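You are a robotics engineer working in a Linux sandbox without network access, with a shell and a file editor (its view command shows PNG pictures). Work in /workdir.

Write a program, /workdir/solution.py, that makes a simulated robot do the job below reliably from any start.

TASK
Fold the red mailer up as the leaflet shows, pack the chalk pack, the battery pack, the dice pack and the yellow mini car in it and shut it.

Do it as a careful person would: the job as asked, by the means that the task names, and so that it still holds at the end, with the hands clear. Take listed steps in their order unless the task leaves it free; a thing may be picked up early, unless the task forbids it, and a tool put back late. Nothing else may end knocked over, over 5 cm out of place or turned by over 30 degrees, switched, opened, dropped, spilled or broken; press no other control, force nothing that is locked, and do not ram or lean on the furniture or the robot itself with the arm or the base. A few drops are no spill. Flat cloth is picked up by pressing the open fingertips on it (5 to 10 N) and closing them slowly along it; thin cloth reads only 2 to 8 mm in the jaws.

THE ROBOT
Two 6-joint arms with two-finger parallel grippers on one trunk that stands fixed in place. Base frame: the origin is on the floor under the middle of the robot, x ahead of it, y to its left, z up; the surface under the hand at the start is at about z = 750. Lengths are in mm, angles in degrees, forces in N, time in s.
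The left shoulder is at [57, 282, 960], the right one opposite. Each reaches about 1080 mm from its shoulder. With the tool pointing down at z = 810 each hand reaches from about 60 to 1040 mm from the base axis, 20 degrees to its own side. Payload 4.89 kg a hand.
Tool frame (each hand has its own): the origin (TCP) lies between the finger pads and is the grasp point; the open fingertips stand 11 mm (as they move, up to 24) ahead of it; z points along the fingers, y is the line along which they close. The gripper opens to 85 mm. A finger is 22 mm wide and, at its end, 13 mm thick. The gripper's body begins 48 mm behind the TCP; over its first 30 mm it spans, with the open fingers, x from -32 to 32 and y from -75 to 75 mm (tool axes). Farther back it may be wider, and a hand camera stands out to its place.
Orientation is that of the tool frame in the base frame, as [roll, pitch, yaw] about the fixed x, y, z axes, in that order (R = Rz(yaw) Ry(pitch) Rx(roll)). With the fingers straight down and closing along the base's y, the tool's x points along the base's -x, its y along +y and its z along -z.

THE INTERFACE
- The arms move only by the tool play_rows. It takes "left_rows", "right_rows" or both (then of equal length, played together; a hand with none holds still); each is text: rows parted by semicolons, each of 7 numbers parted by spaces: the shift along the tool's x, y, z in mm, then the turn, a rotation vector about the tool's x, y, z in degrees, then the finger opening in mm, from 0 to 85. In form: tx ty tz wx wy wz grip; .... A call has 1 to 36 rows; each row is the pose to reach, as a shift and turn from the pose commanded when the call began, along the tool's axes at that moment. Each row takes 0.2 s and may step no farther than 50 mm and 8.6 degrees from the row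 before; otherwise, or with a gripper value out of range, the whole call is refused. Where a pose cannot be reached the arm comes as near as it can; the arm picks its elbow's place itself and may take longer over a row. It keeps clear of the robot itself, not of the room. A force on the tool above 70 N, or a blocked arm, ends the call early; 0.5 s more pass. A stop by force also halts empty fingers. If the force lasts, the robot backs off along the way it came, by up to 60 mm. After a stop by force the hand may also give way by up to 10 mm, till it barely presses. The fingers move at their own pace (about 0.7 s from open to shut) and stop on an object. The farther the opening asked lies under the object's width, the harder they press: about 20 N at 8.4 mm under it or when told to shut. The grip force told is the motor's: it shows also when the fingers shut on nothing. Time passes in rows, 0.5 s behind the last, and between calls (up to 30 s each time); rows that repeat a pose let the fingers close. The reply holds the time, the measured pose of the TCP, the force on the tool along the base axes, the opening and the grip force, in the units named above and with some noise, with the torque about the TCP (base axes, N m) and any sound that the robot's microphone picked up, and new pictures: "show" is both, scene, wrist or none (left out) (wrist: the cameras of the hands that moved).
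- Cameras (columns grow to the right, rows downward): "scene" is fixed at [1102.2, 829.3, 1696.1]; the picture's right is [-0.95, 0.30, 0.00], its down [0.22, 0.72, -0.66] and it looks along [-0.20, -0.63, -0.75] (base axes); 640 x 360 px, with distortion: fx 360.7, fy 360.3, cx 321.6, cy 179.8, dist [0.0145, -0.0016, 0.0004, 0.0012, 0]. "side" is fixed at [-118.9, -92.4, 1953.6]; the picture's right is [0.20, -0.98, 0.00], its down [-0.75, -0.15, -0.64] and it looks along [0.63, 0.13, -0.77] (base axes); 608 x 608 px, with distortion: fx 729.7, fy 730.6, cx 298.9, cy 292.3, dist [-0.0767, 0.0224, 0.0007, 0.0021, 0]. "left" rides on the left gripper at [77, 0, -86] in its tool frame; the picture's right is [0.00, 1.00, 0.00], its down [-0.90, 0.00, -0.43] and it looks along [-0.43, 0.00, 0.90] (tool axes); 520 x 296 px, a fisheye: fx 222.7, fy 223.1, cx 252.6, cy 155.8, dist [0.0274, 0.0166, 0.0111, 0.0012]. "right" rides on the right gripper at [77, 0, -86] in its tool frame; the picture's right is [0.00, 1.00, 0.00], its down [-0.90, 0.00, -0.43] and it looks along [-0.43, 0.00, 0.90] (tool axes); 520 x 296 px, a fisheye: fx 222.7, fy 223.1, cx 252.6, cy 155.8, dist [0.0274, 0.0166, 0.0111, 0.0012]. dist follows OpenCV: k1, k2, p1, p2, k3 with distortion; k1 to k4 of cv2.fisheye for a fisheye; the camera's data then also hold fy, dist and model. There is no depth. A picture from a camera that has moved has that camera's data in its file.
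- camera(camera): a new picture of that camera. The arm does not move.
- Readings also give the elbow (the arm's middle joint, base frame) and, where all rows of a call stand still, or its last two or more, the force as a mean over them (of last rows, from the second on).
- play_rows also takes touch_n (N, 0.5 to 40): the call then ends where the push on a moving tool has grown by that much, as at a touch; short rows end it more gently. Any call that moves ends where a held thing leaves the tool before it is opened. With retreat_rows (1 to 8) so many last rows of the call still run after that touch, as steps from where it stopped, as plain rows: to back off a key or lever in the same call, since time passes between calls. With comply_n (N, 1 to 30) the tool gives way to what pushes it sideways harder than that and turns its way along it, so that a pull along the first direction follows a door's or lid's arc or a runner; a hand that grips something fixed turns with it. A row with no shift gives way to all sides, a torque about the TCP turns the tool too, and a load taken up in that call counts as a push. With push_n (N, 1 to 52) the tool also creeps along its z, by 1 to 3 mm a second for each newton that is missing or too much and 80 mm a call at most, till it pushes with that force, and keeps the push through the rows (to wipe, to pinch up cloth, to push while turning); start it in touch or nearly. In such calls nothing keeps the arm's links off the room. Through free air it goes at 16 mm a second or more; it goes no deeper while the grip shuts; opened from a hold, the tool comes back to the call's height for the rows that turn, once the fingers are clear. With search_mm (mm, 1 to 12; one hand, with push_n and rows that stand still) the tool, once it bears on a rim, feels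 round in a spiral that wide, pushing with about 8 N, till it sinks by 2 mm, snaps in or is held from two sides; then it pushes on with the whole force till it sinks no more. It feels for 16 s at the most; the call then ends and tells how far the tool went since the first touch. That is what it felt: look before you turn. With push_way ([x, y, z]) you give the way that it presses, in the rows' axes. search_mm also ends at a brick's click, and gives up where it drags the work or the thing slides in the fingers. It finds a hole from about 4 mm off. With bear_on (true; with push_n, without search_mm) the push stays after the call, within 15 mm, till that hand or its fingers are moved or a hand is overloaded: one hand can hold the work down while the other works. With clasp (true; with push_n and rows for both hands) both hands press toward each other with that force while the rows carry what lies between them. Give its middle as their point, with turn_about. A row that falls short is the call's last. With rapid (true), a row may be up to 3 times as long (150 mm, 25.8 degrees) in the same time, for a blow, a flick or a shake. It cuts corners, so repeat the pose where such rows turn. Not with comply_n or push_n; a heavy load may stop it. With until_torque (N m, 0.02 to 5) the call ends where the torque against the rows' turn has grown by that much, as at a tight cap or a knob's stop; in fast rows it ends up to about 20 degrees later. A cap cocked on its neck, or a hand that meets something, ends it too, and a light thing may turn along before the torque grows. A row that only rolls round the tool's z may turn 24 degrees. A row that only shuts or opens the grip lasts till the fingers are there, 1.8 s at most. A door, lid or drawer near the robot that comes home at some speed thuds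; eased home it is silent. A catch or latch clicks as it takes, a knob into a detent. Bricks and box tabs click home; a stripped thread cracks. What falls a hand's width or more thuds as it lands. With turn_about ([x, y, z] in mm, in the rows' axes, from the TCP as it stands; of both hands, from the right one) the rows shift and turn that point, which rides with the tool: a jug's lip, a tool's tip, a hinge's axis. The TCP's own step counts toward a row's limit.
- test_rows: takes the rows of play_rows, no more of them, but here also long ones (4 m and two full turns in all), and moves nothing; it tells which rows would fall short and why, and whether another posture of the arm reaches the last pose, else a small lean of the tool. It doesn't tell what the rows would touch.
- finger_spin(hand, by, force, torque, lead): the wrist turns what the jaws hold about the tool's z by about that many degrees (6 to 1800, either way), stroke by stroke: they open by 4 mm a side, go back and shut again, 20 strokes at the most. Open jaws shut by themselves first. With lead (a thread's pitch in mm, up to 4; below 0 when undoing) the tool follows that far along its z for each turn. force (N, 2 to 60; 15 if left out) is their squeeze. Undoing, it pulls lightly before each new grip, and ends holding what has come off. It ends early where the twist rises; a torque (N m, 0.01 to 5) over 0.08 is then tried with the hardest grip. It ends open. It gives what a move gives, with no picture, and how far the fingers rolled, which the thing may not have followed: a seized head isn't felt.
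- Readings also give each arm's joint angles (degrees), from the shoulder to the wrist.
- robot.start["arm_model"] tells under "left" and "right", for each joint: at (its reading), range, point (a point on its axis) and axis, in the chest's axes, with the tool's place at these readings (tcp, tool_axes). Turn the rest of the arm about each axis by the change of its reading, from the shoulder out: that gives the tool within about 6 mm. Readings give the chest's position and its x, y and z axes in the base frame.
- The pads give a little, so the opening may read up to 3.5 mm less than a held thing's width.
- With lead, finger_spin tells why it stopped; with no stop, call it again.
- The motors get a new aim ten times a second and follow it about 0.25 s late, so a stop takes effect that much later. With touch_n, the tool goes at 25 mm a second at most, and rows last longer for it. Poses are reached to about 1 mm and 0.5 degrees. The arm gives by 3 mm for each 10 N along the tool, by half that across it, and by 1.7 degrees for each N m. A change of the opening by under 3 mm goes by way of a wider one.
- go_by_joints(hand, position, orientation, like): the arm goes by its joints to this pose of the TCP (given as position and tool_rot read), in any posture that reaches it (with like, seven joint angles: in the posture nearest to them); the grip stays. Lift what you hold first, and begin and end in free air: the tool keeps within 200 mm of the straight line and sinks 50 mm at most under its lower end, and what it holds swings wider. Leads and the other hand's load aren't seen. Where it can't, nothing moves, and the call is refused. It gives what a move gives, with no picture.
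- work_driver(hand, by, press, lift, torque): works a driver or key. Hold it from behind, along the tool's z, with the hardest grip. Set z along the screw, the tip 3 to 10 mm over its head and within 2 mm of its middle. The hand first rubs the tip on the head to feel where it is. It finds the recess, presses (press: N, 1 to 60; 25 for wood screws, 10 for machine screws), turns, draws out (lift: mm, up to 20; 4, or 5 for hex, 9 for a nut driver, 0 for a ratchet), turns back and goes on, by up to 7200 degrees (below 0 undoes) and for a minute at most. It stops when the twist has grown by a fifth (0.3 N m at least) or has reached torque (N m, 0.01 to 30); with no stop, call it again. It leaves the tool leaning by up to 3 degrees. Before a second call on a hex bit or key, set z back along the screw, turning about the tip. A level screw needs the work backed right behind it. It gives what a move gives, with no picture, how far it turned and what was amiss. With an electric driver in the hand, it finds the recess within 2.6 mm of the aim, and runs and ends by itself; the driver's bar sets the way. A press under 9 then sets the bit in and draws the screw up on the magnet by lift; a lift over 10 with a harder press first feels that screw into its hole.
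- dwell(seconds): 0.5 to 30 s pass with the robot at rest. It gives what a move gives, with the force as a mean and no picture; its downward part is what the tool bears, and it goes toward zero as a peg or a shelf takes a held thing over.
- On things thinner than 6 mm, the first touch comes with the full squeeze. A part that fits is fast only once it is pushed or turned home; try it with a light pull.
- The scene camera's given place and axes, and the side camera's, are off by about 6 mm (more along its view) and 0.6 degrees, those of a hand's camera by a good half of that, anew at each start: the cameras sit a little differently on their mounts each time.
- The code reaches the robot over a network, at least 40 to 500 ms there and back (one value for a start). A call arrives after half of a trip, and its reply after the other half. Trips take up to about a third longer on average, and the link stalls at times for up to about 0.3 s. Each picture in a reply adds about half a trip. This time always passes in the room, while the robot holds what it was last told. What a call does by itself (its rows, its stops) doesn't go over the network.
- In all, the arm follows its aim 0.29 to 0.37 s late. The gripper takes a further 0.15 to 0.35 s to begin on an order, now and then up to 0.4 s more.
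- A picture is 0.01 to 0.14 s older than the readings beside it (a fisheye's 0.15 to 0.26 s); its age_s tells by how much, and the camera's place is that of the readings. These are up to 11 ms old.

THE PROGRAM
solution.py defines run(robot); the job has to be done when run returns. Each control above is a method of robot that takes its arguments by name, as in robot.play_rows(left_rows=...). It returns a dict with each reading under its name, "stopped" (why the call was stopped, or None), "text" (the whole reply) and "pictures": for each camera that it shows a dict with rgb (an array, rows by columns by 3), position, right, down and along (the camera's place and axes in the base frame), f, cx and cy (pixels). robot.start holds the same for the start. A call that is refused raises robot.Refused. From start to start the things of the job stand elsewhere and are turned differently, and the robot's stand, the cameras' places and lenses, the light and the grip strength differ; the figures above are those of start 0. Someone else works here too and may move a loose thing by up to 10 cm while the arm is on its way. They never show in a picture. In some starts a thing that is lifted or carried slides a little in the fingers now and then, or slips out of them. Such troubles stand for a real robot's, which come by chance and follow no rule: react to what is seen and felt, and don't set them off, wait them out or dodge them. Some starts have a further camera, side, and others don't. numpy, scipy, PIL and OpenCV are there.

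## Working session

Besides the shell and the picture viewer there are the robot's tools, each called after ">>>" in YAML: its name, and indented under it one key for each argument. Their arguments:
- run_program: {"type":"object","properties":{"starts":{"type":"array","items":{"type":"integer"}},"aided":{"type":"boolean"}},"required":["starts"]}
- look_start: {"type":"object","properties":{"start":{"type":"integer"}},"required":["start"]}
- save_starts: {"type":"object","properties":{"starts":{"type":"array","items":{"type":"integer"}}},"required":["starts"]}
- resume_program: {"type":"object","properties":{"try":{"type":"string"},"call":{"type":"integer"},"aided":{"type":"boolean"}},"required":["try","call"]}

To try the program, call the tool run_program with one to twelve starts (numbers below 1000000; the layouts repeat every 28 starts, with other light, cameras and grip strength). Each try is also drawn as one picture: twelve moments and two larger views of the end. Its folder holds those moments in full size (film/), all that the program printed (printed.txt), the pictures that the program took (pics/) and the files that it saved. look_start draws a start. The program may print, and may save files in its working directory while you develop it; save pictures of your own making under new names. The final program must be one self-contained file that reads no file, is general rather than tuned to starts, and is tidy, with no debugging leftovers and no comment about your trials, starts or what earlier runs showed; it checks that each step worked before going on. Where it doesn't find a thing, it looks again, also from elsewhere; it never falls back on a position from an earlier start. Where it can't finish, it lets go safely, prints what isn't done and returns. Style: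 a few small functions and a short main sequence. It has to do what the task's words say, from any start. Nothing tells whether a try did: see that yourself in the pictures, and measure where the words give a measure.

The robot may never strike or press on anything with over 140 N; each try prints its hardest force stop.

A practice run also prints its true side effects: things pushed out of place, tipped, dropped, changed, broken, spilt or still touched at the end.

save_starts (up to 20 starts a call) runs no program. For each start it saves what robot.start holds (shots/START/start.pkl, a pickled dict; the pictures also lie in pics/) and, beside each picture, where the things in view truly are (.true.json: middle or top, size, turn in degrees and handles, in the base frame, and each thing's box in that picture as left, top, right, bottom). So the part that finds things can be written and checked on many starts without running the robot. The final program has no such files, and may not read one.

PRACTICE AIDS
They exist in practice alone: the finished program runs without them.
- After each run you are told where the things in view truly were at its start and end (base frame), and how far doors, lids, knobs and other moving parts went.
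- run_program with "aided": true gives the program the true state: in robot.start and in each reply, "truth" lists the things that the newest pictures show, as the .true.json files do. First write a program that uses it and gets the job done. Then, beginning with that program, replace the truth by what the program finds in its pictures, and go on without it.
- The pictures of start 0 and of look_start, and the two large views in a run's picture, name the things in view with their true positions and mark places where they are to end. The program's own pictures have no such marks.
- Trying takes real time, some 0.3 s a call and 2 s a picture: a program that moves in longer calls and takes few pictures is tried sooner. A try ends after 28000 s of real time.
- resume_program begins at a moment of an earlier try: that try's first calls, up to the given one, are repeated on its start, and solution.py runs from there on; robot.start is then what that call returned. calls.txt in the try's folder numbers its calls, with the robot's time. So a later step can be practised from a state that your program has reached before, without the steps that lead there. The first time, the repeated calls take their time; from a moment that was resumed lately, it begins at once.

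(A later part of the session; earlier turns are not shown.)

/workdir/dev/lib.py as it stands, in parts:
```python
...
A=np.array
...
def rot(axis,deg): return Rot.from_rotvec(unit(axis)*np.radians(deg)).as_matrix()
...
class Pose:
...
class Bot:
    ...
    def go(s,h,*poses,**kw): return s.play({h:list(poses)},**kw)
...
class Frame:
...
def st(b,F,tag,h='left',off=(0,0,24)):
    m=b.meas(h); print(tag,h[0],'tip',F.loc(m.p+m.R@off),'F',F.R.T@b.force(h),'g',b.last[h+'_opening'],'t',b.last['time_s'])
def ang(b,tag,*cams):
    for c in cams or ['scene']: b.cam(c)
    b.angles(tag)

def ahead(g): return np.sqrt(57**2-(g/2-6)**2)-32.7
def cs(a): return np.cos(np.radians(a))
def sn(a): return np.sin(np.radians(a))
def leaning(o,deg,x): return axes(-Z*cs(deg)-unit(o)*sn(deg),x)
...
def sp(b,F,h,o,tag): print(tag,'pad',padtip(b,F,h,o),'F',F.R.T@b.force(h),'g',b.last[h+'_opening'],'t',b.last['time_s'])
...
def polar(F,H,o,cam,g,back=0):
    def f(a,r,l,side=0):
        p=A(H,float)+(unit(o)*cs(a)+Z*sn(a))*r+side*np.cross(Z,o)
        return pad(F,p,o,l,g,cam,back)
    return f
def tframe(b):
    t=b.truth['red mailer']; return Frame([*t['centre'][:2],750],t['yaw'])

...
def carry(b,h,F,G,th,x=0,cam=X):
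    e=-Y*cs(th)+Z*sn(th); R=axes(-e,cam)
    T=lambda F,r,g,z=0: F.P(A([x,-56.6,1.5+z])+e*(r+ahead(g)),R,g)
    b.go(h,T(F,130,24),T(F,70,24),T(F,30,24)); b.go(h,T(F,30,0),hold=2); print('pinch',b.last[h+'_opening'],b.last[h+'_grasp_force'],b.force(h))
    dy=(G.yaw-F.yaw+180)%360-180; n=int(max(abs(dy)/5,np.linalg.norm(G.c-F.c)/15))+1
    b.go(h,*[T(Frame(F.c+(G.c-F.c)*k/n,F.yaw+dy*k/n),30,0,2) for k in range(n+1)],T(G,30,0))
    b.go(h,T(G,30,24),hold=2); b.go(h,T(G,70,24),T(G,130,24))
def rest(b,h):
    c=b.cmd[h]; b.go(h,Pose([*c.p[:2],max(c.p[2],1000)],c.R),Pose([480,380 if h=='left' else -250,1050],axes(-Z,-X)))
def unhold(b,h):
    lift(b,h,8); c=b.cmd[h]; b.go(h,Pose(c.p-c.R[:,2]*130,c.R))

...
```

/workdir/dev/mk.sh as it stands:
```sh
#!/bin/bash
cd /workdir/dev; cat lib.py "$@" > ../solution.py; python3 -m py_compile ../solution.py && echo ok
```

View /workdir/pics/leaf.png

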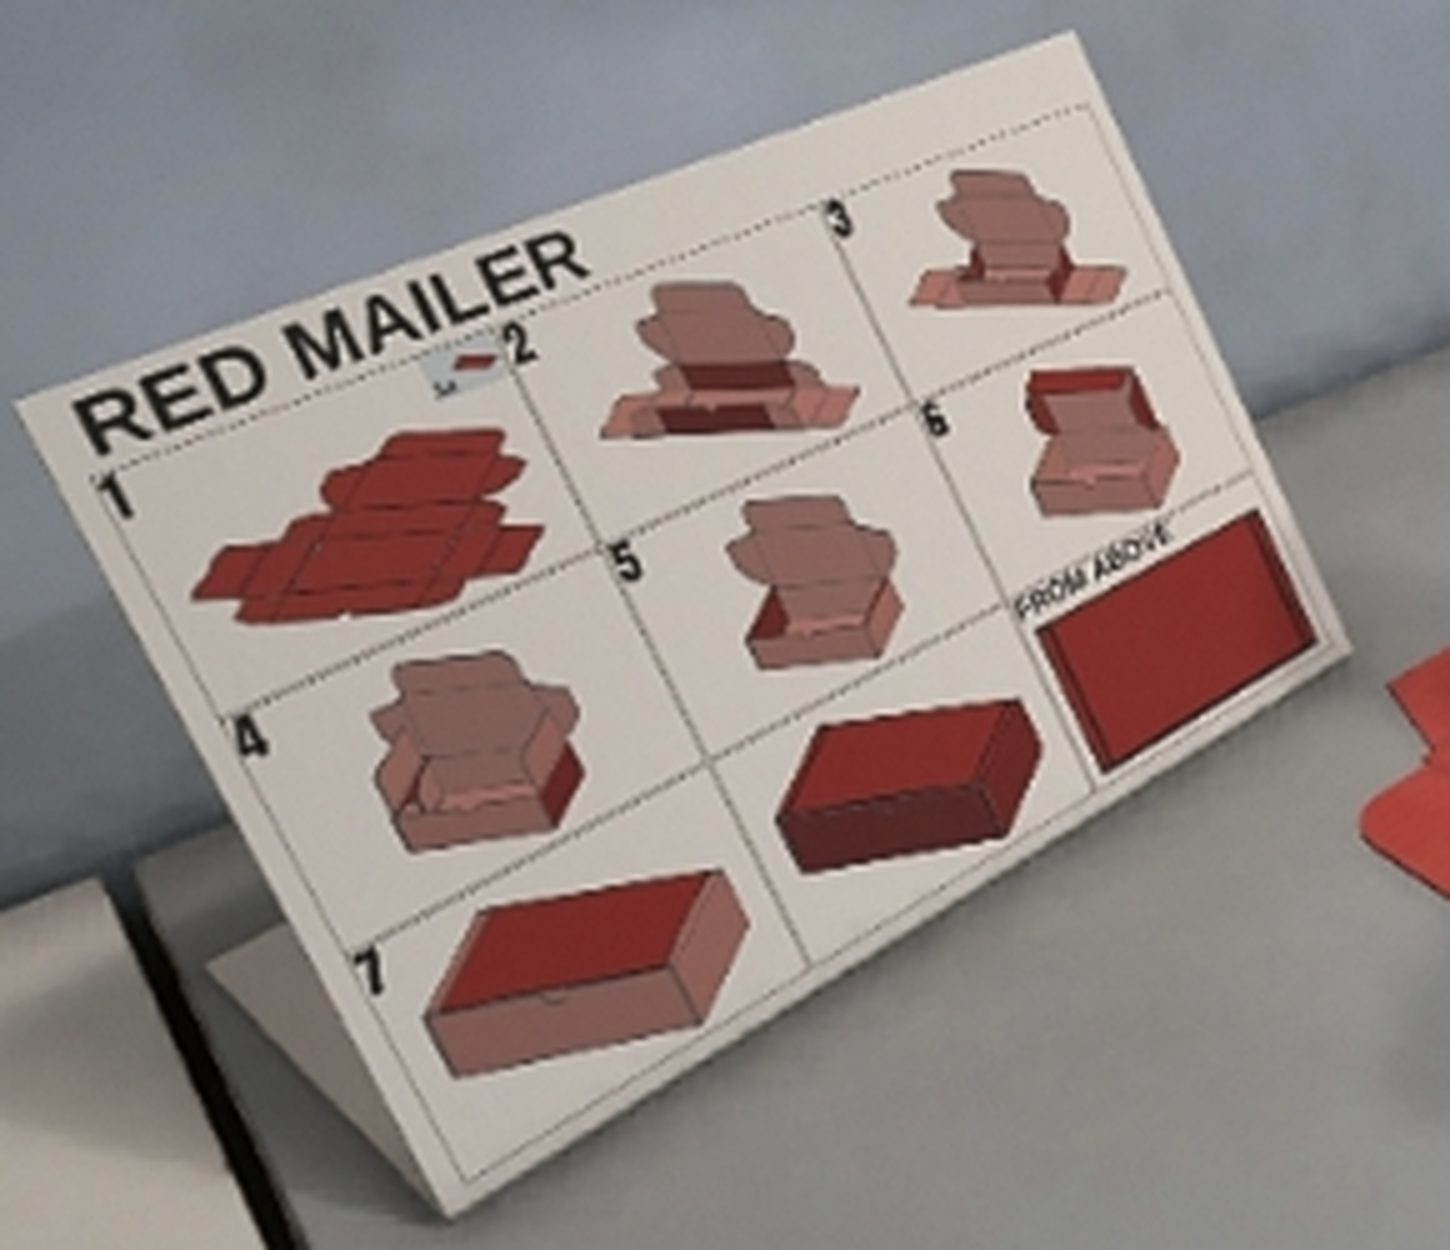

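>>> resume_program:
  try: "022_start19"
  call: 40
  aided: true

```text
start 19: the program ran to its end; ended at 193 s after 22 calls; force stops 0; side effects: mailer is still touched; picture: runs/023_start19/film.png
truly, at the start (base frame, mm): red mailer middle [685.0, 70.0, 751.0], turned -166.0 degrees; chalk pack middle [514.0, -242.0, 767.0], turned 52.0 degrees; red mailer inside top [686.0, 66.0, 753.0], turned -166.0 degrees; battery pack middle [456.0, -202.0, 767.0], turned 58.0 degrees; dice pack middle [399.0, -161.0, 768.0], turned 64.0 degrees; yellow mini car middle [571.0, -282.0, 769.0], turned 49.0 degrees; goods board middle [485.0, -222.0, 754.0], turned 55.0 degrees; red mailer right front ear middle [544.0, 123.0, 751.0], turned to -0.0 degrees (shut 90.0, open 0.0); red mailer right outer wall middle [556.0, 39.0, 751.0], turned to -0.0 degrees (shut 90.0, open 0.0); red mailer right wall top middle [524.0, 31.0, 751.0], turned to 0.0 degrees (shut 90.0, open 0.0); red mailer right inner wall middle [493.0, 24.0, 751.0], turned to 0.0 degrees (shut 90.0, open 0.0); red mailer right lid wing middle [615.0, -123.0, 751.0], turned to 0.0 degrees (shut 90.0, open 0.0); red mailer front wall middle [665.0, 154.0, 751.0], turned to 0.0 degrees (shut 90.0, open 0.0); red mailer right back ear middle [584.0, -41.0, 751.0], turned to 0.0 degrees (shut 90.0, open 0.0); red mailer back wall middle [706.0, -13.0, 751.0], turned to -0.0 degrees (shut 90.0, open 0.0); red mailer tuck flap middle [745.0, -174.0, 751.0], turned to -0.0 degrees (shut 90.0, open 0.0)
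truly, at the end (base frame, mm): red mailer middle [687.0, 70.0, 751.0], turned -167.0 degrees; chalk pack middle [514.0, -242.0, 767.0], turned 52.0 degrees; red mailer inside top [688.0, 66.0, 753.0], turned -167.0 degrees; battery pack middle [456.0, -202.0, 767.0], turned 58.0 degrees; dice pack middle [399.0, -161.0, 768.0], turned 64.0 degrees; yellow mini car middle [571.0, -282.0, 769.0], turned 49.0 degrees; red mailer front wall middle [670.0, 145.0, 772.0], turned to 44.7 degrees (shut 90.0, open 0.0); red mailer right back ear middle [586.0, -27.0, 779.0], turned to -36.6 degrees (shut 90.0, open 0.0); red mailer back wall middle [700.0, 14.0, 781.0], turned to 88.6 degrees (shut 90.0, open 0.0); red mailer right lid wing middle [592.0, -26.0, 864.0], turned to 1.2 degrees (shut 90.0, open 0.0); red mailer right front ear middle [549.0, 117.0, 771.0], turned to 0.0 degrees (shut 90.0, open 0.0); red mailer lid middle [703.0, -1.0, 864.0], turned to -13.8 degrees (shut 90.0, open 0.0); red mailer right outer wall middle [558.0, 40.0, 752.0], turned to 0.3 degrees (shut 90.0, open 0.0); red mailer right wall top middle [526.0, 33.0, 752.0], turned to -0.0 degrees (shut 90.0, open 0.0); red mailer left front ear middle [792.0, 172.0, 771.0], turned to -0.0 degrees (shut 90.0, open 0.0); red mailer tuck flap middle [708.0, -22.0, 941.0], turned to -0.9 degrees (shut 90.0, open 0.0)
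truly, parts that move: red mailer right front ear turns from 90 (shut) to 0 (open) degrees: -0 at the start, -0 to -0 on the way, 0 at the end; red mailer right outer wall turns from 90 (shut) to 0 (open) degrees: -0 at the start, -0 to 0.3 on the way, 0.3 at the end; red mailer right wall top turns from 90 (shut) to 0 (open) degrees: 0 at the start, 0 to 0 on the way, -0 at the end; red mailer right inner wall turns from 90 (shut) to 0 (open) degrees: 0 at the start, 0 to 0 on the way, -0 at the end; red mailer right lid wing turns from 90 (shut) to 0 (open) degrees: 0 at the start, 0 to 8.7 on the way, 1.2 at the end; red mailer front wall turns from 90 (shut) to 0 (open) degrees: 0 at the start, 0 to 92.4 on the way, 44.7 at the end; red mailer right back ear turns from 90 (shut) to 0 (open) degrees: 0 at the start, -77.3 to 0 on the way, -36.6 at the end; red mailer back wall turns from 90 (shut) to 0 (open) degrees: -0 at the start, -0 to 161.1 on the way, 88.6 at the end
dwell {'front wall': 44.8, 'right back ear': -27.9, 'lid': -15.9, 'back wall': 146.3, 'right lid wing': 1.4, 'tuck flap': -1.0} [[686.0, 70.0, 751.0], -167.0, 0]
rest {'front wall': 44.8, 'right back ear': -13.6, 'lid': -4.2, 'back wall': 85.9, 'right lid wing': 1.3, 'tuck flap': -1.0} [[686.0, 70.0, 751.0], -167.0, 0]
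rest {'front wall': 44.8, 'right back ear': -14.8, 'lid': -5.0, 'back wall': 86.4, 'right lid wing': 1.3, 'tuck flap': -1.0} [[686.0, 70.0, 751.0], -167.0, 0]
rest {'front wall': 44.8, 'right back ear': -15.6, 'lid': -5.5, 'back wall': 86.6, 'right lid wing': 1.3, 'tuck flap': -1.0} [[686.0, 70.0, 751.0], -167.0, 0]
rest {'front wall': 44.8, 'right back ear': -16.2, 'lid': -6.0, 'back wall': 86.8, 'right lid wing': 1.3, 'tuck flap': -1.0} [[686.0, 70.0, 751.0], -167.0, 0]
175 pad [67.5 24.2 13.6] F [10.6 19.2 32.5] g 0.1 t 128.2
175 {'front wall': 44.8, 'right back ear': -76.4, 'lid': -37.2, 'back wall': 161.0, 'right lid wing': 1.3, 'tuck flap': -1.0} [[686.0, 70.0, 751.0], -167.0, 0]
rest {'front wall': 44.8, 'right back ear': -36.7, 'lid': -13.9, 'back wall': 88.7, 'right lid wing': 1.3, 'tuck flap': -1.0} [[687.0, 70.0, 751.0], -167.0, 0]
dwell {'front wall': 44.7, 'right back ear': -36.6, 'lid': -13.8, 'back wall': 88.7, 'right lid wing': 1.3, 'tuck flap': -1.0} [[687.0, 70.0, 751.0], -167.0, 0]
dwell {'front wall': 44.7, 'right back ear': -36.6, 'lid': -13.8, 'back wall': 88.6, 'right lid wing': 1.2, 'tuck flap': -0.9} [[687.0, 70.0, 751.0], -167.0, 0]
```

```bash
cd /workdir
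cat runs/023_start19/calls.txt | tail -24 | cut -c1-120; ls -la --time-style=full-iso runs/023_start19 runs/023_start19/pics | head -30
cat > solution.py <<'E'
import time
def run(robot):
    t=time.time()
    for i in range(2):
        robot.dwell(seconds=30); print('dwell',time.time()-t)
    for i in range(4):
        robot.play_rows(left_rows='; '.join('0 0 %d 0 0 0 85'%((-1)**i*k) for k in range(1,36))); print('rows',time.time()-t)
    for c in ('scene','left','right'):
        robot.camera(camera=c); print(c,time.time()-t)
E
```

```text
39 72.5 s camera
40 74.9 s play_rows
41 105.4 s dwell
42 105.5 s camera
43 108.7 s play_rows
44 108.8 s camera
45 111.3 s play_rows
46 114.2 s play_rows
47 114.3 s camera
48 116.9 s play_rows
49 119.8 s play_rows
50 119.9 s camera
51 122.4 s play_rows
52 125.3 s play_rows
53 125.4 s camera
54 128.2 s play_rows
55 128.2 s camera
56 128.3 s camera
57 131.3 s play_rows
58 131.4 s camera
59 162.0 s dwell
60 162.1 s camera
61 192.7 s dwell
62 192.8 s camera
runs/023_start19:
total 1324
drwxr-xr-x  4 agent agent    4096 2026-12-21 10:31:31.447165704 +0000 .
drwxr-xr-x 23 agent agent    4096 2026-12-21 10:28:23.675159232 +0000 ..
-rw-r--r--  1 agent agent    1179 1970-01-01 00:00:00.000000000 +0000 calls.txt
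drwxr-xr-x  2 agent agent    4096 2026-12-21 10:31:31.427165703 +0000 film
-rw-r--r--  1 agent agent 1318511 1970-01-01 00:00:00.000000000 +0000 film.png
drwxr-xr-x  2 agent agent    4096 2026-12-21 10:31:13.990069063 +0000 pics
-rw-r--r--  1 agent agent    1498 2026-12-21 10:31:14.011165103 +0000 printed.txt
-rw-r--r--  1 agent agent   10337 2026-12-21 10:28:23.683078021 +0000 solution.py

runs/023_start19/pics:
total 3056
drwxr-xr-x 2 agent agent   4096 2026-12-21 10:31:13.990069063 +0000 .
drwxr-xr-x 4 agent agent   4096 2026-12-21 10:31:31.447165704 +0000 ..
-rw-r--r-- 1 agent agent    274 1970-01-01 00:00:00.000000000 +0000 055_scene.json
-rw-r--r-- 1 agent agent 287378 1970-01-01 00:00:00.000000000 +0000 055_scene.png
-rw-r--r-- 1 agent agent    273 1970-01-01 00:00:00.000000000 +0000 057_scene.json
-rw-r--r-- 1 agent agent 287981 1970-01-01 00:00:00.000000000 +0000 057_scene.png
-rw-r--r-- 1 agent agent    274 1970-01-01 00:00:00.000000000 +0000 060_scene.json
-rw-r--r-- 1 agent agent 288141 1970-01-01 00:00:00.000000000 +0000 060_scene.png
-rw-r--r-- 1 agent agent    274 1970-01-01 00:00:00.000000000 +0000 063_scene.json
-rw-r--r-- 1 agent agent 287586 1970-01-01 00:00:00.000000000 +0000 063_scene.png
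-rw-r--r-- 1 agent agent    274 1970-01-01 00:00:00.000000000 +0000 066_scene.json
-rw-r--r-- 1 agent agent 287983 1970-01-01 00:00:00.000000000 +0000 066_scene.png
-rw-r--r-- 1 agent agent    274 1970-01-01 00:00:00.000000000 +0000 068_scene.json
-rw-r--r-- 1 agent agent 287477 1970-01-01 00:00:00.000000000 +0000 068_scene.png
-rw-r--r-- 1 agent agent    275 1970-01-01 00:00:00.000000000 +0000 069_side.json
-rw-r--r-- 1 agent agent 458838 1970-01-01 00:00:00.000000000 +0000 069_side.png
-rw-r--r-- 1 agent agent    274 1970-01-01 00:00:00.000000000 +0000 071_scene.json
```

>>> run_program:
  starts: [19,1,2,7]
  aided: true

```text
start 19: the program ran to its end; ended at 93 s after 9 calls; force stops 0; side effects: none; picture: runs/024_start19/film.png
truly, at the start (base frame, mm): red mailer middle [685.0, 70.0, 751.0], turned -166.0 degrees; chalk pack middle [514.0, -242.0, 767.0], turned 52.0 degrees; red mailer inside top [686.0, 66.0, 753.0], turned -166.0 degrees; battery pack middle [456.0, -202.0, 767.0], turned 58.0 degrees; dice pack middle [399.0, -161.0, 768.0], turned 64.0 degrees; yellow mini car middle [571.0, -282.0, 769.0], turned 49.0 degrees; goods board middle [485.0, -222.0, 754.0], turned 55.0 degrees; red mailer right front ear middle [544.0, 123.0, 751.0], turned to -0.0 degrees (shut 90.0, open 0.0); red mailer right outer wall middle [556.0, 39.0, 751.0], turned to -0.0 degrees (shut 90.0, open 0.0); red mailer right wall top middle [524.0, 31.0, 751.0], turned to 0.0 degrees (shut 90.0, open 0.0); red mailer right inner wall middle [493.0, 24.0, 751.0], turned to 0.0 degrees (shut 90.0, open 0.0); red mailer right lid wing middle [615.0, -123.0, 751.0], turned to 0.0 degrees (shut 90.0, open 0.0); red mailer front wall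 middle [665.0, 154.0, 751.0], turned to 0.0 degrees (shut 90.0, open 0.0); red mailer right back ear middle [584.0, -41.0, 751.0], turned to 0.0 degrees (shut 90.0, open 0.0); red mailer back wall middle [706.0, -13.0, 751.0], turned to -0.0 degrees (shut 90.0, open 0.0); red mailer tuck flap middle [745.0, -174.0, 751.0], turned to -0.0 degrees (shut 90.0, open 0.0)
truly, at the end (base frame, mm): red mailer middle [685.0, 70.0, 751.0], turned -166.0 degrees; chalk pack middle [514.0, -242.0, 767.0], turned 52.0 degrees; red mailer inside top [686.0, 66.0, 753.0], turned -166.0 degrees; battery pack middle [456.0, -202.0, 767.0], turned 58.0 degrees; dice pack middle [399.0, -161.0, 768.0], turned 64.0 degrees; yellow mini car middle [571.0, -282.0, 769.0], turned 49.0 degrees; goods board middle [485.0, -222.0, 754.0], turned 55.0 degrees; red mailer right front ear middle [544.0, 123.0, 751.0], turned to -0.0 degrees (shut 90.0, open 0.0); red mailer right outer wall middle [556.0, 39.0, 751.0], turned to -0.0 degrees (shut 90.0, open 0.0); red mailer right wall top middle [524.0, 31.0, 751.0], turned to 0.0 degrees (shut 90.0, open 0.0); red mailer right inner wall middle [493.0, 24.0, 751.0], turned to 0.0 degrees (shut 90.0, open 0.0); red mailer right lid wing middle [615.0, -123.0, 751.0], turned to 0.0 degrees (shut 90.0, open 0.0); red mailer front wall middle [665.0, 154.0, 751.0], turned to 0.0 degrees (shut 90.0, open 0.0); red mailer right back ear middle [584.0, -41.0, 751.0], turned to 0.0 degrees (shut 90.0, open 0.0); red mailer back wall middle [706.0, -13.0, 751.0], turned to -0.0 degrees (shut 90.0, open 0.0); red mailer tuck flap middle [745.0, -174.0, 751.0], turned to -0.0 degrees (shut 90.0, open 0.0)
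truly, parts that move: red mailer right front ear turns from 90 (shut) to 0 (open) degrees: -0 at the start, -0 to -0 on the way, -0 at the end; red mailer right outer wall turns from 90 (shut) to 0 (open) degrees: -0 at the start, -0 to -0 on the way, -0 at the end; red mailer right wall top turns from 90 (shut) to 0 (open) degrees: 0 at the start, 0 to 0 on the way, 0 at the end; red mailer right inner wall turns from 90 (shut) to 0 (open) degrees: 0 at the start, 0 to 0 on the way, 0 at the end; red mailer right lid wing turns from 90 (shut) to 0 (open) degrees: 0 at the start, 0 to 0 on the way, 0 at the end; red mailer front wall turns from 90 (shut) to 0 (open) degrees: 0 at the start, 0 to 0 on the way, 0 at the end; red mailer right back ear turns from 90 (shut) to 0 (open) degrees: 0 at the start, 0 to 0 on the way, 0 at the end; red mailer back wall turns from 90 (shut) to 0 (open) degrees: -0 at the start, -0 to -0 on the way, -0 at the end
dwell 10.91043996810913
dwell 22.194533586502075
rows 25.4635226726532
rows 28.682488918304443
rows 32.031341791152954
rows 35.60377645492554
scene 36.8534140586853
left 37.74738121032715
right 38.561447620391846

start 1: the program ran to its end; ended at 95 s after 9 calls; force stops 0; side effects: none; picture: runs/024_start1/film.png
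truly, at the start (base frame, mm): red mailer middle [664.0, 185.0, 751.0], turned -135.0 degrees; chalk pack middle [592.0, -312.0, 767.0], turned -14.0 degrees; red mailer inside top [667.0, 182.0, 753.0], turned -135.0 degrees; battery pack middle [605.0, -243.0, 767.0], turned -7.0 degrees; dice pack middle [618.0, -174.0, 768.0], turned -1.0 degrees; yellow mini car middle [579.0, -380.0, 769.0], turned -17.0 degrees; goods board middle [599.0, -277.0, 754.0], turned -11.0 degrees; red mailer right outer wall middle [570.0, 91.0, 751.0], turned to -0.0 degrees (shut 90.0, open 0.0); red mailer right wall top middle [547.0, 67.0, 751.0], turned to 0.0 degrees (shut 90.0, open 0.0); red mailer right front ear middle [516.0, 156.0, 751.0], turned to -0.0 degrees (shut 90.0, open 0.0); red mailer right inner wall middle [524.0, 45.0, 751.0], turned to 0.0 degrees (shut 90.0, open 0.0); red mailer right back ear middle [636.0, 37.0, 751.0], turned to 0.0 degrees (shut 90.0, open 0.0); red mailer front wall middle [604.0, 245.0, 751.0], turned to -0.0 degrees (shut 90.0, open 0.0); red mailer back wall middle [725.0, 124.0, 751.0], turned to -0.0 degrees (shut 90.0, open 0.0); red mailer right lid wing middle [705.0, -17.0, 751.0], turned to 0.0 degrees (shut 90.0, open 0.0); red mailer lid middle [785.0, 64.0, 751.0], turned to -0.0 degrees (shut 90.0, open 0.0)
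truly, at the end (base frame, mm): red mailer middle [664.0, 185.0, 751.0], turned -135.0 degrees; chalk pack middle [592.0, -312.0, 767.0], turned -14.0 degrees; red mailer inside top [667.0, 182.0, 753.0], turned -135.0 degrees; battery pack middle [605.0, -243.0, 767.0], turned -7.0 degrees; dice pack middle [618.0, -174.0, 768.0], turned -1.0 degrees; yellow mini car middle [579.0, -380.0, 769.0], turned -17.0 degrees; goods board middle [599.0, -277.0, 754.0], turned -11.0 degrees; red mailer right outer wall middle [570.0, 91.0, 751.0], turned to -0.0 degrees (shut 90.0, open 0.0); red mailer right wall top middle [547.0, 67.0, 751.0], turned to 0.0 degrees (shut 90.0, open 0.0); red mailer right front ear middle [516.0, 156.0, 751.0], turned to -0.0 degrees (shut 90.0, open 0.0); red mailer right inner wall middle [524.0, 45.0, 751.0], turned to 0.0 degrees (shut 90.0, open 0.0); red mailer right back ear middle [636.0, 37.0, 751.0], turned to 0.0 degrees (shut 90.0, open 0.0); red mailer front wall middle [604.0, 245.0, 751.0], turned to -0.0 degrees (shut 90.0, open 0.0); red mailer back wall middle [725.0, 124.0, 751.0], turned to -0.0 degrees (shut 90.0, open 0.0); red mailer right lid wing middle [705.0, -17.0, 751.0], turned to 0.0 degrees (shut 90.0, open 0.0); red mailer lid middle [785.0, 64.0, 751.0], turned to -0.0 degrees (shut 90.0, open 0.0)
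truly, parts that move: red mailer right outer wall turns from 90 (shut) to 0 (open) degrees: -0 at the start, -0 to -0 on the way, -0 at the end; red mailer right wall top turns from 90 (shut) to 0 (open) degrees: 0 at the start, 0 to 0 on the way, 0 at the end; red mailer right front ear turns from 90 (shut) to 0 (open) degrees: -0 at the start, -0 to -0 on the way, -0 at the end; red mailer right inner wall turns from 90 (shut) to 0 (open) degrees: 0 at the start, 0 to 0 on the way, 0 at the end; red mailer right back ear turns from 90 (shut) to 0 (open) degrees: 0 at the start, 0 to 0 on the way, 0 at the end; red mailer front wall turns from 90 (shut) to 0 (open) degrees: -0 at the start, -0 to -0 on the way, -0 at the end; red mailer back wall turns from 90 (shut) to 0 (open) degrees: -0 at the start, -0 to -0 on the way, -0 at the end; red mailer right lid wing turns from 90 (shut) to 0 (open) degrees: 0 at the start, 0 to 0 on the way, 0 at the end
dwell 10.971378564834595
dwell 22.331106185913086
rows 25.710164785385132
rows 29.018807649612427
rows 32.304858446121216
rows 35.75197196006775
scene 36.99149036407471
left 38.150699853897095
right 39.406745195388794

start 2: the program ran to its end; ended at 94 s after 9 calls; force stops 0; side effects: none; picture: runs/024_start2/film.png
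truly, at the start (base frame, mm): red mailer middle [325.0, 569.0, 751.0], turned -87.0 degrees; chalk pack middle [409.0, 147.0, 767.0], turned -56.0 degrees; red mailer inside top [329.0, 569.0, 753.0], turned -87.0 degrees; battery pack middle [465.0, 189.0, 767.0], turned -50.0 degrees; dice pack middle [521.0, 232.0, 768.0], turned -43.0 degrees; yellow mini car middle [354.0, 104.0, 769.0], turned -59.0 degrees; red mailer back wall middle [411.0, 574.0, 751.0], turned to -0.0 degrees (shut 90.0, open 0.0); red mailer right back ear middle [417.0, 449.0, 751.0], turned to 0.0 degrees (shut 90.0, open 0.0); red mailer right outer wall middle [333.0, 436.0, 751.0], turned to -0.0 degrees (shut 90.0, open 0.0); red mailer lid middle [495.0, 579.0, 751.0], turned to -0.0 degrees (shut 90.0, open 0.0); red mailer right lid wing middle [503.0, 465.0, 751.0], turned to 0.0 degrees (shut 90.0, open 0.0); red mailer right wall top middle [335.0, 403.0, 751.0], turned to 0.0 degrees (shut 90.0, open 0.0); goods board middle [437.0, 168.0, 754.0], turned -53.0 degrees; red mailer right inner wall middle [337.0, 371.0, 751.0], turned to 0.0 degrees (shut 90.0, open 0.0); red mailer front wall middle [239.0, 564.0, 751.0], turned to 0.0 degrees (shut 90.0, open 0.0); red mailer right front ear middle [248.0, 439.0, 751.0], turned to -0.0 degrees (shut 90.0, open 0.0)
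truly, at the end (base frame, mm): red mailer middle [325.0, 569.0, 751.0], turned -87.0 degrees; chalk pack middle [409.0, 147.0, 767.0], turned -56.0 degrees; red mailer inside top [329.0, 569.0, 753.0], turned -87.0 degrees; battery pack middle [465.0, 189.0, 767.0], turned -50.0 degrees; dice pack middle [521.0, 232.0, 768.0], turned -43.0 degrees; yellow mini car middle [354.0, 104.0, 769.0], turned -59.0 degrees; red mailer back wall middle [411.0, 574.0, 751.0], turned to -0.0 degrees (shut 90.0, open 0.0); red mailer right back ear middle [417.0, 449.0, 751.0], turned to 0.0 degrees (shut 90.0, open 0.0); red mailer right outer wall middle [333.0, 436.0, 751.0], turned to -0.0 degrees (shut 90.0, open 0.0); red mailer right lid wing middle [503.0, 465.0, 751.0], turned to 0.0 degrees (shut 90.0, open 0.0); red mailer lid middle [495.0, 579.0, 751.0], turned to -0.0 degrees (shut 90.0, open 0.0); red mailer right wall top middle [335.0, 403.0, 751.0], turned to 0.0 degrees (shut 90.0, open 0.0); goods board middle [437.0, 168.0, 754.0], turned -53.0 degrees; red mailer right inner wall middle [337.0, 371.0, 751.0], turned to 0.0 degrees (shut 90.0, open 0.0); red mailer front wall middle [239.0, 564.0, 751.0], turned to 0.0 degrees (shut 90.0, open 0.0); red mailer right front ear middle [248.0, 439.0, 751.0], turned to -0.0 degrees (shut 90.0, open 0.0)
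truly, parts that move: red mailer back wall turns from 90 (shut) to 0 (open) degrees: -0 at the start, -0 to -0 on the way, -0 at the end; red mailer right back ear turns from 90 (shut) to 0 (open) degrees: 0 at the start, 0 to 0 on the way, 0 at the end; red mailer right outer wall turns from 90 (shut) to 0 (open) degrees: -0 at the start, -0 to -0 on the way, -0 at the end; red mailer lid turns from 90 (shut) to 0 (open) degrees: -0 at the start, -0 to -0 on the way, -0 at the end; red mailer right lid wing turns from 90 (shut) to 0 (open) degrees: 0 at the start, 0 to 0 on the way, 0 at the end; red mailer right wall top turns from 90 (shut) to 0 (open) degrees: 0 at the start, 0 to 0 on the way, 0 at the end; red mailer right inner wall turns from 90 (shut) to 0 (open) degrees: 0 at the start, 0 to 0 on the way, 0 at the end; red mailer front wall turns from 90 (shut) to 0 (open) degrees: 0 at the start, 0 to 0 on the way, 0 at the end
dwell 10.81374740600586
dwell 22.209887981414795
rows 25.484378337860107
rows 28.80415391921997
rows 32.056010246276855
rows 35.43099069595337
scene 36.680164098739624
left 37.728538036346436
right 38.88493800163269

start 7: the program ran to its end; ended at 93 s after 9 calls; force stops 0; side effects: none; picture: runs/024_start7/film.png
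truly, at the start (base frame, mm): red mailer middle [758.0, 291.0, 751.0], turned -118.0 degrees; chalk pack middle [596.0, -158.0, 767.0], turned -9.0 degrees; red mailer inside top [762.0, 289.0, 753.0], turned -118.0 degrees; battery pack middle [603.0, -88.0, 767.0], turned -3.0 degrees; dice pack middle [611.0, -19.0, 768.0], turned 3.0 degrees; yellow mini car middle [588.0, -228.0, 769.0], turned -12.0 degrees; goods board middle [600.0, -123.0, 754.0], turned -6.0 degrees; red mailer front wall middle [682.0, 330.0, 751.0], turned to 0.0 degrees (shut 90.0, open 0.0); red mailer right front ear middle [625.0, 219.0, 751.0], turned to -0.0 degrees (shut 90.0, open 0.0); red mailer right inner wall middle [666.0, 115.0, 751.0], turned to 0.0 degrees (shut 90.0, open 0.0); red mailer right outer wall middle [696.0, 173.0, 751.0], turned to -0.0 degrees (shut 90.0, open 0.0); red mailer right wall top middle [681.0, 144.0, 751.0], turned to 0.0 degrees (shut 90.0, open 0.0); red mailer left front ear middle [741.0, 441.0, 751.0], turned to -0.0 degrees (shut 90.0, open 0.0); red mailer left outer wall middle [820.0, 408.0, 751.0], turned to -0.0 degrees (shut 90.0, open 0.0); red mailer right back ear middle [775.0, 141.0, 751.0], turned to 0.0 degrees (shut 90.0, open 0.0); red mailer back wall middle [834.0, 251.0, 751.0], turned to -0.0 degrees (shut 90.0, open 0.0)
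truly, at the end (base frame, mm): red mailer middle [758.0, 291.0, 751.0], turned -118.0 degrees; chalk pack middle [596.0, -158.0, 767.0], turned -9.0 degrees; red mailer inside top [762.0, 289.0, 753.0], turned -118.0 degrees; battery pack middle [603.0, -88.0, 767.0], turned -3.0 degrees; dice pack middle [611.0, -19.0, 768.0], turned 3.0 degrees; yellow mini car middle [588.0, -228.0, 769.0], turned -12.0 degrees; goods board middle [600.0, -123.0, 754.0], turned -6.0 degrees; red mailer front wall middle [682.0, 330.0, 751.0], turned to 0.0 degrees (shut 90.0, open 0.0); red mailer right front ear middle [625.0, 219.0, 751.0], turned to -0.0 degrees (shut 90.0, open 0.0); red mailer right inner wall middle [666.0, 115.0, 751.0], turned to 0.0 degrees (shut 90.0, open 0.0); red mailer right outer wall middle [696.0, 173.0, 751.0], turned to -0.0 degrees (shut 90.0, open 0.0); red mailer right wall top middle [681.0, 144.0, 751.0], turned to 0.0 degrees (shut 90.0, open 0.0); red mailer left front ear middle [741.0, 441.0, 751.0], turned to -0.0 degrees (shut 90.0, open 0.0); red mailer left outer wall middle [820.0, 408.0, 751.0], turned to -0.0 degrees (shut 90.0, open 0.0); red mailer right back ear middle [775.0, 141.0, 751.0], turned to 0.0 degrees (shut 90.0, open 0.0); red mailer back wall middle [834.0, 251.0, 751.0], turned to -0.0 degrees (shut 90.0, open 0.0)
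truly, parts that move: red mailer front wall turns from 90 (shut) to 0 (open) degrees: 0 at the start, 0 to 0 on the way, 0 at the end; red mailer right front ear turns from 90 (shut) to 0 (open) degrees: -0 at the start, -0 to -0 on the way, -0 at the end; red mailer right inner wall turns from 90 (shut) to 0 (open) degrees: 0 at the start, 0 to 0 on the way, 0 at the end; red mailer right outer wall turns from 90 (shut) to 0 (open) degrees: -0 at the start, -0 to -0 on the way, -0 at the end; red mailer right wall top turns from 90 (shut) to 0 (open) degrees: 0 at the start, 0 to 0 on the way, 0 at the end; red mailer left front ear turns from 90 (shut) to 0 (open) degrees: -0 at the start, -0 to -0 on the way, -0 at the end; red mailer left outer wall turns from 90 (shut) to 0 (open) degrees: -0 at the start, -0 to -0 on the way, -0 at the end; red mailer right back ear turns from 90 (shut) to 0 (open) degrees: 0 at the start, 0 to 0 on the way, 0 at the end
dwell 10.766103029251099
dwell 22.392863273620605
rows 25.78791117668152
rows 29.290828943252563
rows 32.67164897918701
rows 36.30199337005615
scene 37.56293988227844
left 38.57908511161804
right 39.626211404800415
```

```bash
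cd /workdir; ls -lad --time-style=full-iso runs/02[4-7]*
```

```text
drwxr-xr-x 4 agent agent 4096 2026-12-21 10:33:28.083169724 +0000 runs/024_start1
drwxr-xr-x 4 agent agent 4096 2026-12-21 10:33:27.087169689 +0000 runs/024_start19
drwxr-xr-x 4 agent agent 4096 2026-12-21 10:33:27.467169702 +0000 runs/024_start2
drwxr-xr-x 4 agent agent 4096 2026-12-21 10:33:28.923169753 +0000 runs/024_start7
```

```bash
cd /workdir
cat >> dev/lib.py <<'E'

def HAND(s): return 'right' if s>0 else 'left'
def tipP(F,p,R,g): return F.P(A(p,float)-R[:,2]*ahead(g),R,g)
def press(b,F,h,p,R,N=40,g=0):
    p=A([*p,3.]); b.go(h,tipP(F,p-R[:,2]*170,R,g),tipP(F,p+Z*7,R,g))
    b.go(h,b.cmd[h],hold=7,push_n=N,bear_on=True,way=-Z); st(b,F,'hold',h,(0,0,ahead(g)))
def hold_side(b,F,s,y=-13): press(b,F,HAND(s),(55*s,y),leaning(s*X,10,s*X))
def away(b,F,s):
    h=HAND(s); c=b.cmd[h]; b.go(h,tipP(F,[230*s,-60,190],c.R.copy() if 0 else F.R.T@c.R,c.g))
def front_over(b,F,top=158,T=20):
    press(b,F,'left',(-50,22),leaning(-X,20,-Y))
    h='right'; P=polar(F,[45,-56.6,0],-Y,X,0,-11); L=lambda a: min(42,max(0,42-(a-80)*.6))
    b.go(h,P(45,200,42),P(32,100,42),P(25,50,42))
    b.go(h,*[P(a,46,L(a)) for a in (*range(40,top,12),top)]); sp(b,F,h,-Y,'over'); ang(b,'over')
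    b.r.dwell(seconds=T)
    b.go(h,*[P(a,46,L(a)) for a in (145,135,120,105,90,72)],P(70,130,42)); ang(b,'rest')
def ear(b,F,s,e,top=155,T=15):
    h=HAND(s); R=rot(X,10)@leaning(s*X,40,-Y); H=A([100*s,56.6*e,17])
    def P(a,r=34):
        d=s*X*cs(a)-e*Y*sn(a); n=e*Y*cs(a)+s*X*sn(a)
        return tipP(F,H+d*r+n*13,R,0)
    up=lambda p,k: Pose(p.p-p.R[:,2]*k,p.R,p.g)
    b.go(h,up(P(-40),120),P(-40),*[P(a) for a in (*range(-25,top,15),top)]); st(b,F,'ear',h); ang(b,'ear','scene','side')
    b.r.dwell(seconds=T)
    b.go(h,*[P(a) for a in (*range(top-15,60,-15),60)],up(P(60),120)); ang(b,'rest','scene','side')
E
cat > dev/e12.py <<'E'
def run(robot):
    b=Bot(robot); F=Frame([685,69,750],-167); h='right'; o=Y; cam=X
    b.cmd['left'].g=50; b.cmd[h].g=0
    P=polar(F,[117,56.6,0],o,cam,0,-11)
    L=lambda a: max(0,42-(a-80)*.6)
    b.r.dwell(seconds=30)
    b.go(h,*[P(a,46,L(a),50) for a in (145,135,120,105,90,75)],P(65,100,45,50),P(60,170,30,50)); ang(b,'rest')
    unhold(b,'left'); rest(b,'right'); ang(b,'free')
    F=tframe(b)
    carry(b,'left',F,Frame([640,130,750],-85),b.truth['red mailer front wall']['now'],-35,X); ang(b,'dragged','scene','side')
    F=tframe(b)
    b.go('left',tipP(F,[-120,-60,220],leaning(-X,20,-Y),0))
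    front_over(b,F,T=10); unhold(b,'left'); ang(b,'free','scene','side'); F=tframe(b)
    hold_side(b,F,-1); ear(b,F,1,-1,T=5); ear(b,F,1,1,T=15)
E
dev/mk.sh e12.py
```

```text
ok
```

>>> resume_program:
  try: "022_start19"
  call: 40
  aided: true

```text
start 19: the program ran to its end; ended at 206 s after 44 calls; force stops 0; side effects: mailer is still touched; picture: runs/025_start19/film.png
truly, at the start (base frame, mm): red mailer middle [685.0, 70.0, 751.0], turned -166.0 degrees; chalk pack middle [514.0, -242.0, 767.0], turned 52.0 degrees; red mailer inside top [686.0, 66.0, 753.0], turned -166.0 degrees; battery pack middle [456.0, -202.0, 767.0], turned 58.0 degrees; dice pack middle [399.0, -161.0, 768.0], turned 64.0 degrees; yellow mini car middle [571.0, -282.0, 769.0], turned 49.0 degrees; goods board middle [485.0, -222.0, 754.0], turned 55.0 degrees; red mailer right front ear middle [544.0, 123.0, 751.0], turned to -0.0 degrees (shut 90.0, open 0.0); red mailer right outer wall middle [556.0, 39.0, 751.0], turned to -0.0 degrees (shut 90.0, open 0.0); red mailer right wall top middle [524.0, 31.0, 751.0], turned to 0.0 degrees (shut 90.0, open 0.0); red mailer right inner wall middle [493.0, 24.0, 751.0], turned to 0.0 degrees (shut 90.0, open 0.0); red mailer right lid wing middle [615.0, -123.0, 751.0], turned to 0.0 degrees (shut 90.0, open 0.0); red mailer front wall middle [665.0, 154.0, 751.0], turned to 0.0 degrees (shut 90.0, open 0.0); red mailer right back ear middle [584.0, -41.0, 751.0], turned to 0.0 degrees (shut 90.0, open 0.0); red mailer back wall middle [706.0, -13.0, 751.0], turned to -0.0 degrees (shut 90.0, open 0.0); red mailer tuck flap middle [745.0, -174.0, 751.0], turned to -0.0 degrees (shut 90.0,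 open 0.0)
truly, at the end (base frame, mm): red mailer middle [645.0, 133.0, 751.0], turned -82.0 degrees; chalk pack middle [514.0, -242.0, 767.0], turned 52.0 degrees; red mailer inside top [649.0, 134.0, 753.0], turned -82.0 degrees; battery pack middle [456.0, -202.0, 767.0], turned 58.0 degrees; dice pack middle [399.0, -161.0, 768.0], turned 64.0 degrees; yellow mini car middle [571.0, -282.0, 769.0], turned 49.0 degrees; red mailer front wall middle [587.0, 125.0, 781.0], turned to 85.3 degrees (shut 90.0, open 0.0); red mailer left outer wall middle [626.0, 265.0, 752.0], turned to 0.3 degrees (shut 90.0, open 0.0); red mailer left front ear middle [558.0, 244.0, 779.0], turned to -27.9 degrees (shut 90.0, open 0.0); red mailer left wall top middle [622.0, 297.0, 752.0], turned to -0.1 degrees (shut 90.0, open 0.0); red mailer back wall middle [726.0, 145.0, 768.0], turned to 33.4 degrees (shut 90.0, open 0.0); red mailer left back ear middle [707.0, 268.0, 766.0], turned to -3.1 degrees (shut 90.0, open 0.0); red mailer right inner wall middle [673.0, -63.0, 752.0], turned to -0.1 degrees (shut 90.0, open 0.0); red mailer right wall top middle [668.0, -31.0, 752.0], turned to -0.1 degrees (shut 90.0, open 0.0); red mailer left inner wall middle [617.0, 329.0, 752.0], turned to -0.1 degrees (shut 90.0, open 0.0); red mailer right outer wall middle [664.0, 2.0, 752.0], turned to 0.1 degrees (shut 90.0, open 0.0)
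truly, parts that move: red mailer right front ear turns from 90 (shut) to 0 (open) degrees: -0 at the start, -53.2 to 158.2 on the way, 92.6 at the end; red mailer right outer wall turns from 90 (shut) to 0 (open) degrees: -0 at the start, -0 to 0.6 on the way, 0.1 at the end; red mailer right wall top turns from 90 (shut) to 0 (open) degrees: 0 at the start, -0.1 to 0 on the way, -0.1 at the end; red mailer right inner wall turns from 90 (shut) to 0 (open) degrees: 0 at the start, -0.1 to 0 on the way, -0.1 at the end; red mailer right lid wing turns from 90 (shut) to 0 (open) degrees: 0 at the start, 0 to 1.4 on the way, 1.3 at the end; red mailer front wall turns from 90 (shut) to 0 (open) degrees: 0 at the start, 0 to 153.3 on the way, 85.3 at the end; red mailer right back ear turns from 90 (shut) to 0 (open) degrees: 0 at the start, -27.9 to 0 on the way, -3.1 at the end; red mailer back wall turns from 90 (shut) to 0 (open) degrees: -0 at the start, -0 to 146.3 on the way, 33.4 at the end
': 85.9, 'right lid wing': 1.3, 'tuck flap': -1.0} [[686.0, 70.0, 751.0], -167.0, 0]
   (left)
free {'front wall': 44.8, 'right back ear': -13.5, 'lid': -4.2, 'back wall': 85.6, 'right lid wing': 1.3, 'tuck flap': -1.0} [[687.0, 70.0, 751.0], -167.0, 0]
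pinch 3.1 15.6 [-0.4  0.2 -0.2]
dragged {'front wall': 42.9, 'right back ear': -13.5, 'lid': -4.2, 'back wall': 82.7, 'right lid wing': 1.3, 'tuck flap': -1.0, 'left back ear': -13.5} [[638.0, 129.0, 751.0], -85.0, 0]
hold l tip [-52.1  19.7   2.8] F [ -0.6 -10.8  39.6] g 0.1 t 137.8
over pad [ 41.6 -29.6  22.8] F [ -2.1 -13.7  18.3] g 0.1 t 145.0
over {'front wall': 146.1, 'right back ear': -13.5, 'lid': -4.2, 'back wall': 81.6, 'right lid wing': 1.3, 'right outer wall': 0.6, 'right front ear': -23.4, 'tuck flap': -1.0, 'left front ear': -23.4, 'left back ear': -13.5} [[641.0, 129.0, 751.0], -84.0, 0]
rest {'front wall': 91.0, 'right back ear': -13.5, 'lid': -4.2, 'back wall': 81.6, 'right lid wing': 1.3, 'right outer wall': 0.6, 'right front ear': -27.9, 'tuck flap': -1.0, 'left front ear': -27.9, 'left back ear': -13.5} [[641.0, 129.0, 751.0], -84.0, 0]
free {'front wall': 90.9, 'right back ear': -13.5, 'lid': -4.2, 'back wall': 81.6, 'right lid wing': 1.3, 'right outer wall': 0.6, 'right front ear': -27.9, 'tuck flap': -1.0, 'left front ear': -27.9, 'left back ear': -13.5} [[640.0, 130.0, 751.0], -84.0, 0]
hold l tip [-55.3 -12.6   4. ] F [ -2.1 -10.6  38.6] g 0.1 t 167.4
ear r tip [ 72.7 -30.7  13.6] F [ 1.3  0.8 -0.2] g 0.1 t 174.2
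ear {'front wall': 85.6, 'right back ear': -13.4, 'lid': -4.2, 'back wall': 81.6, 'right lid wing': 1.3, 'right front ear': 158.1, 'tuck flap': -1.0, 'left front ear': -27.9, 'left back ear': -13.4} [[640.0, 130.0, 751.0], -84.0, 0]
rest {'front wall': 85.3, 'right back ear': -13.4, 'lid': -4.2, 'back wall': 81.6, 'right lid wing': 1.3, 'right front ear': 158.1, 'tuck flap': -1.0, 'left front ear': -27.9, 'left back ear': -13.4} [[641.0, 130.0, 751.0], -85.0, 0]
ear r tip [72.  30.5 13.1] F [-0.5 -0.1  0.6] g 0.1 t 187.5
ear {'front wall': 85.3, 'right back ear': -3.1, 'lid': -4.2, 'back wall': 33.2, 'right lid wing': 1.3, 'right front ear': 92.6, 'tuck flap': -1.0, 'left front ear': -27.9, 'left back ear': -3.1} [[645.0, 134.0, 751.0], -82.0, 0]
rest {'front wall': 85.3, 'right back ear': -3.1, 'lid': -4.2, 'back wall': 33.4, 'right lid wing': 1.3, 'right front ear': 92.6, 'tuck flap': -1.0, 'left front ear': -27.9, 'left back ear': -3.1} [[645.0, 133.0, 751.0], -82.0, 0]
```

View /workdir/runs/025_start19/film.png

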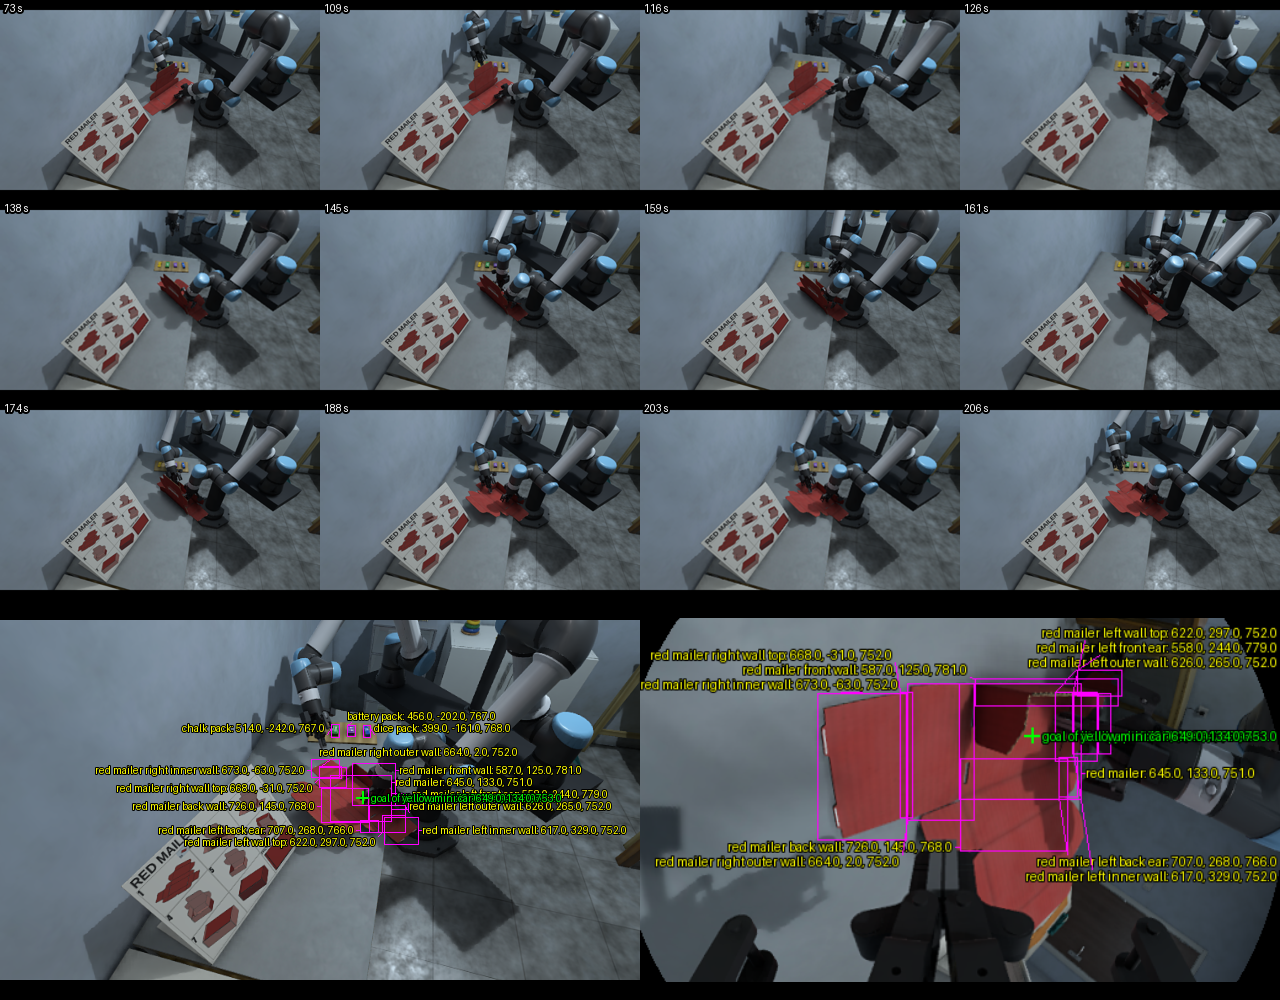

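```bash
cd /workdir; tail -n +41 runs/025_start19/calls.txt | tr '\n' ';'; ls runs/025_start19/pics/*.png | xargs -n1 basename | tr '\n' ' '
```

```text
41 105.4 s dwell;42 108.9 s play_rows;43 109.0 s camera;44 110.7 s play_rows;45 112.5 s play_rows;46 113.8 s play_rows;47 116.1 s play_rows;48 116.1 s camera;49 119.9 s play_rows;50 121.8 s play_rows;51 126.3 s play_rows;52 128.0 s play_rows;53 129.3 s play_rows;54 129.4 s camera;55 129.5 s camera;56 133.3 s play_rows;57 135.5 s play_rows;58 137.8 s play_rows;59 142.1 s play_rows;60 145.0 s play_rows;61 145.1 s camera;62 155.7 s dwell;63 158.6 s play_rows;64 158.7 s camera;65 159.7 s play_rows;66 161.0 s play_rows;67 161.0 s camera;68 161.2 s camera;69 165.1 s play_rows;70 167.4 s play_rows;71 174.2 s play_rows;72 174.2 s camera;73 174.3 s camera;74 180.0 s dwell;75 182.7 s play_rows;76 182.8 s camera;77 182.9 s camera;78 187.5 s play_rows;79 187.6 s camera;80 187.7 s camera;81 203.3 s dwell;82 206.0 s play_rows;83 206.1 s camera;84 206.2 s camera;057_scene.png 063_scene.png 070_scene.png 071_side.png 078_scene.png 082_scene.png 085_scene.png 086_side.png 091_scene.png 092_side.png 095_scene.png 096_side.png 098_scene.png 099_side.png 103_scene.png 104_side.png 
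```

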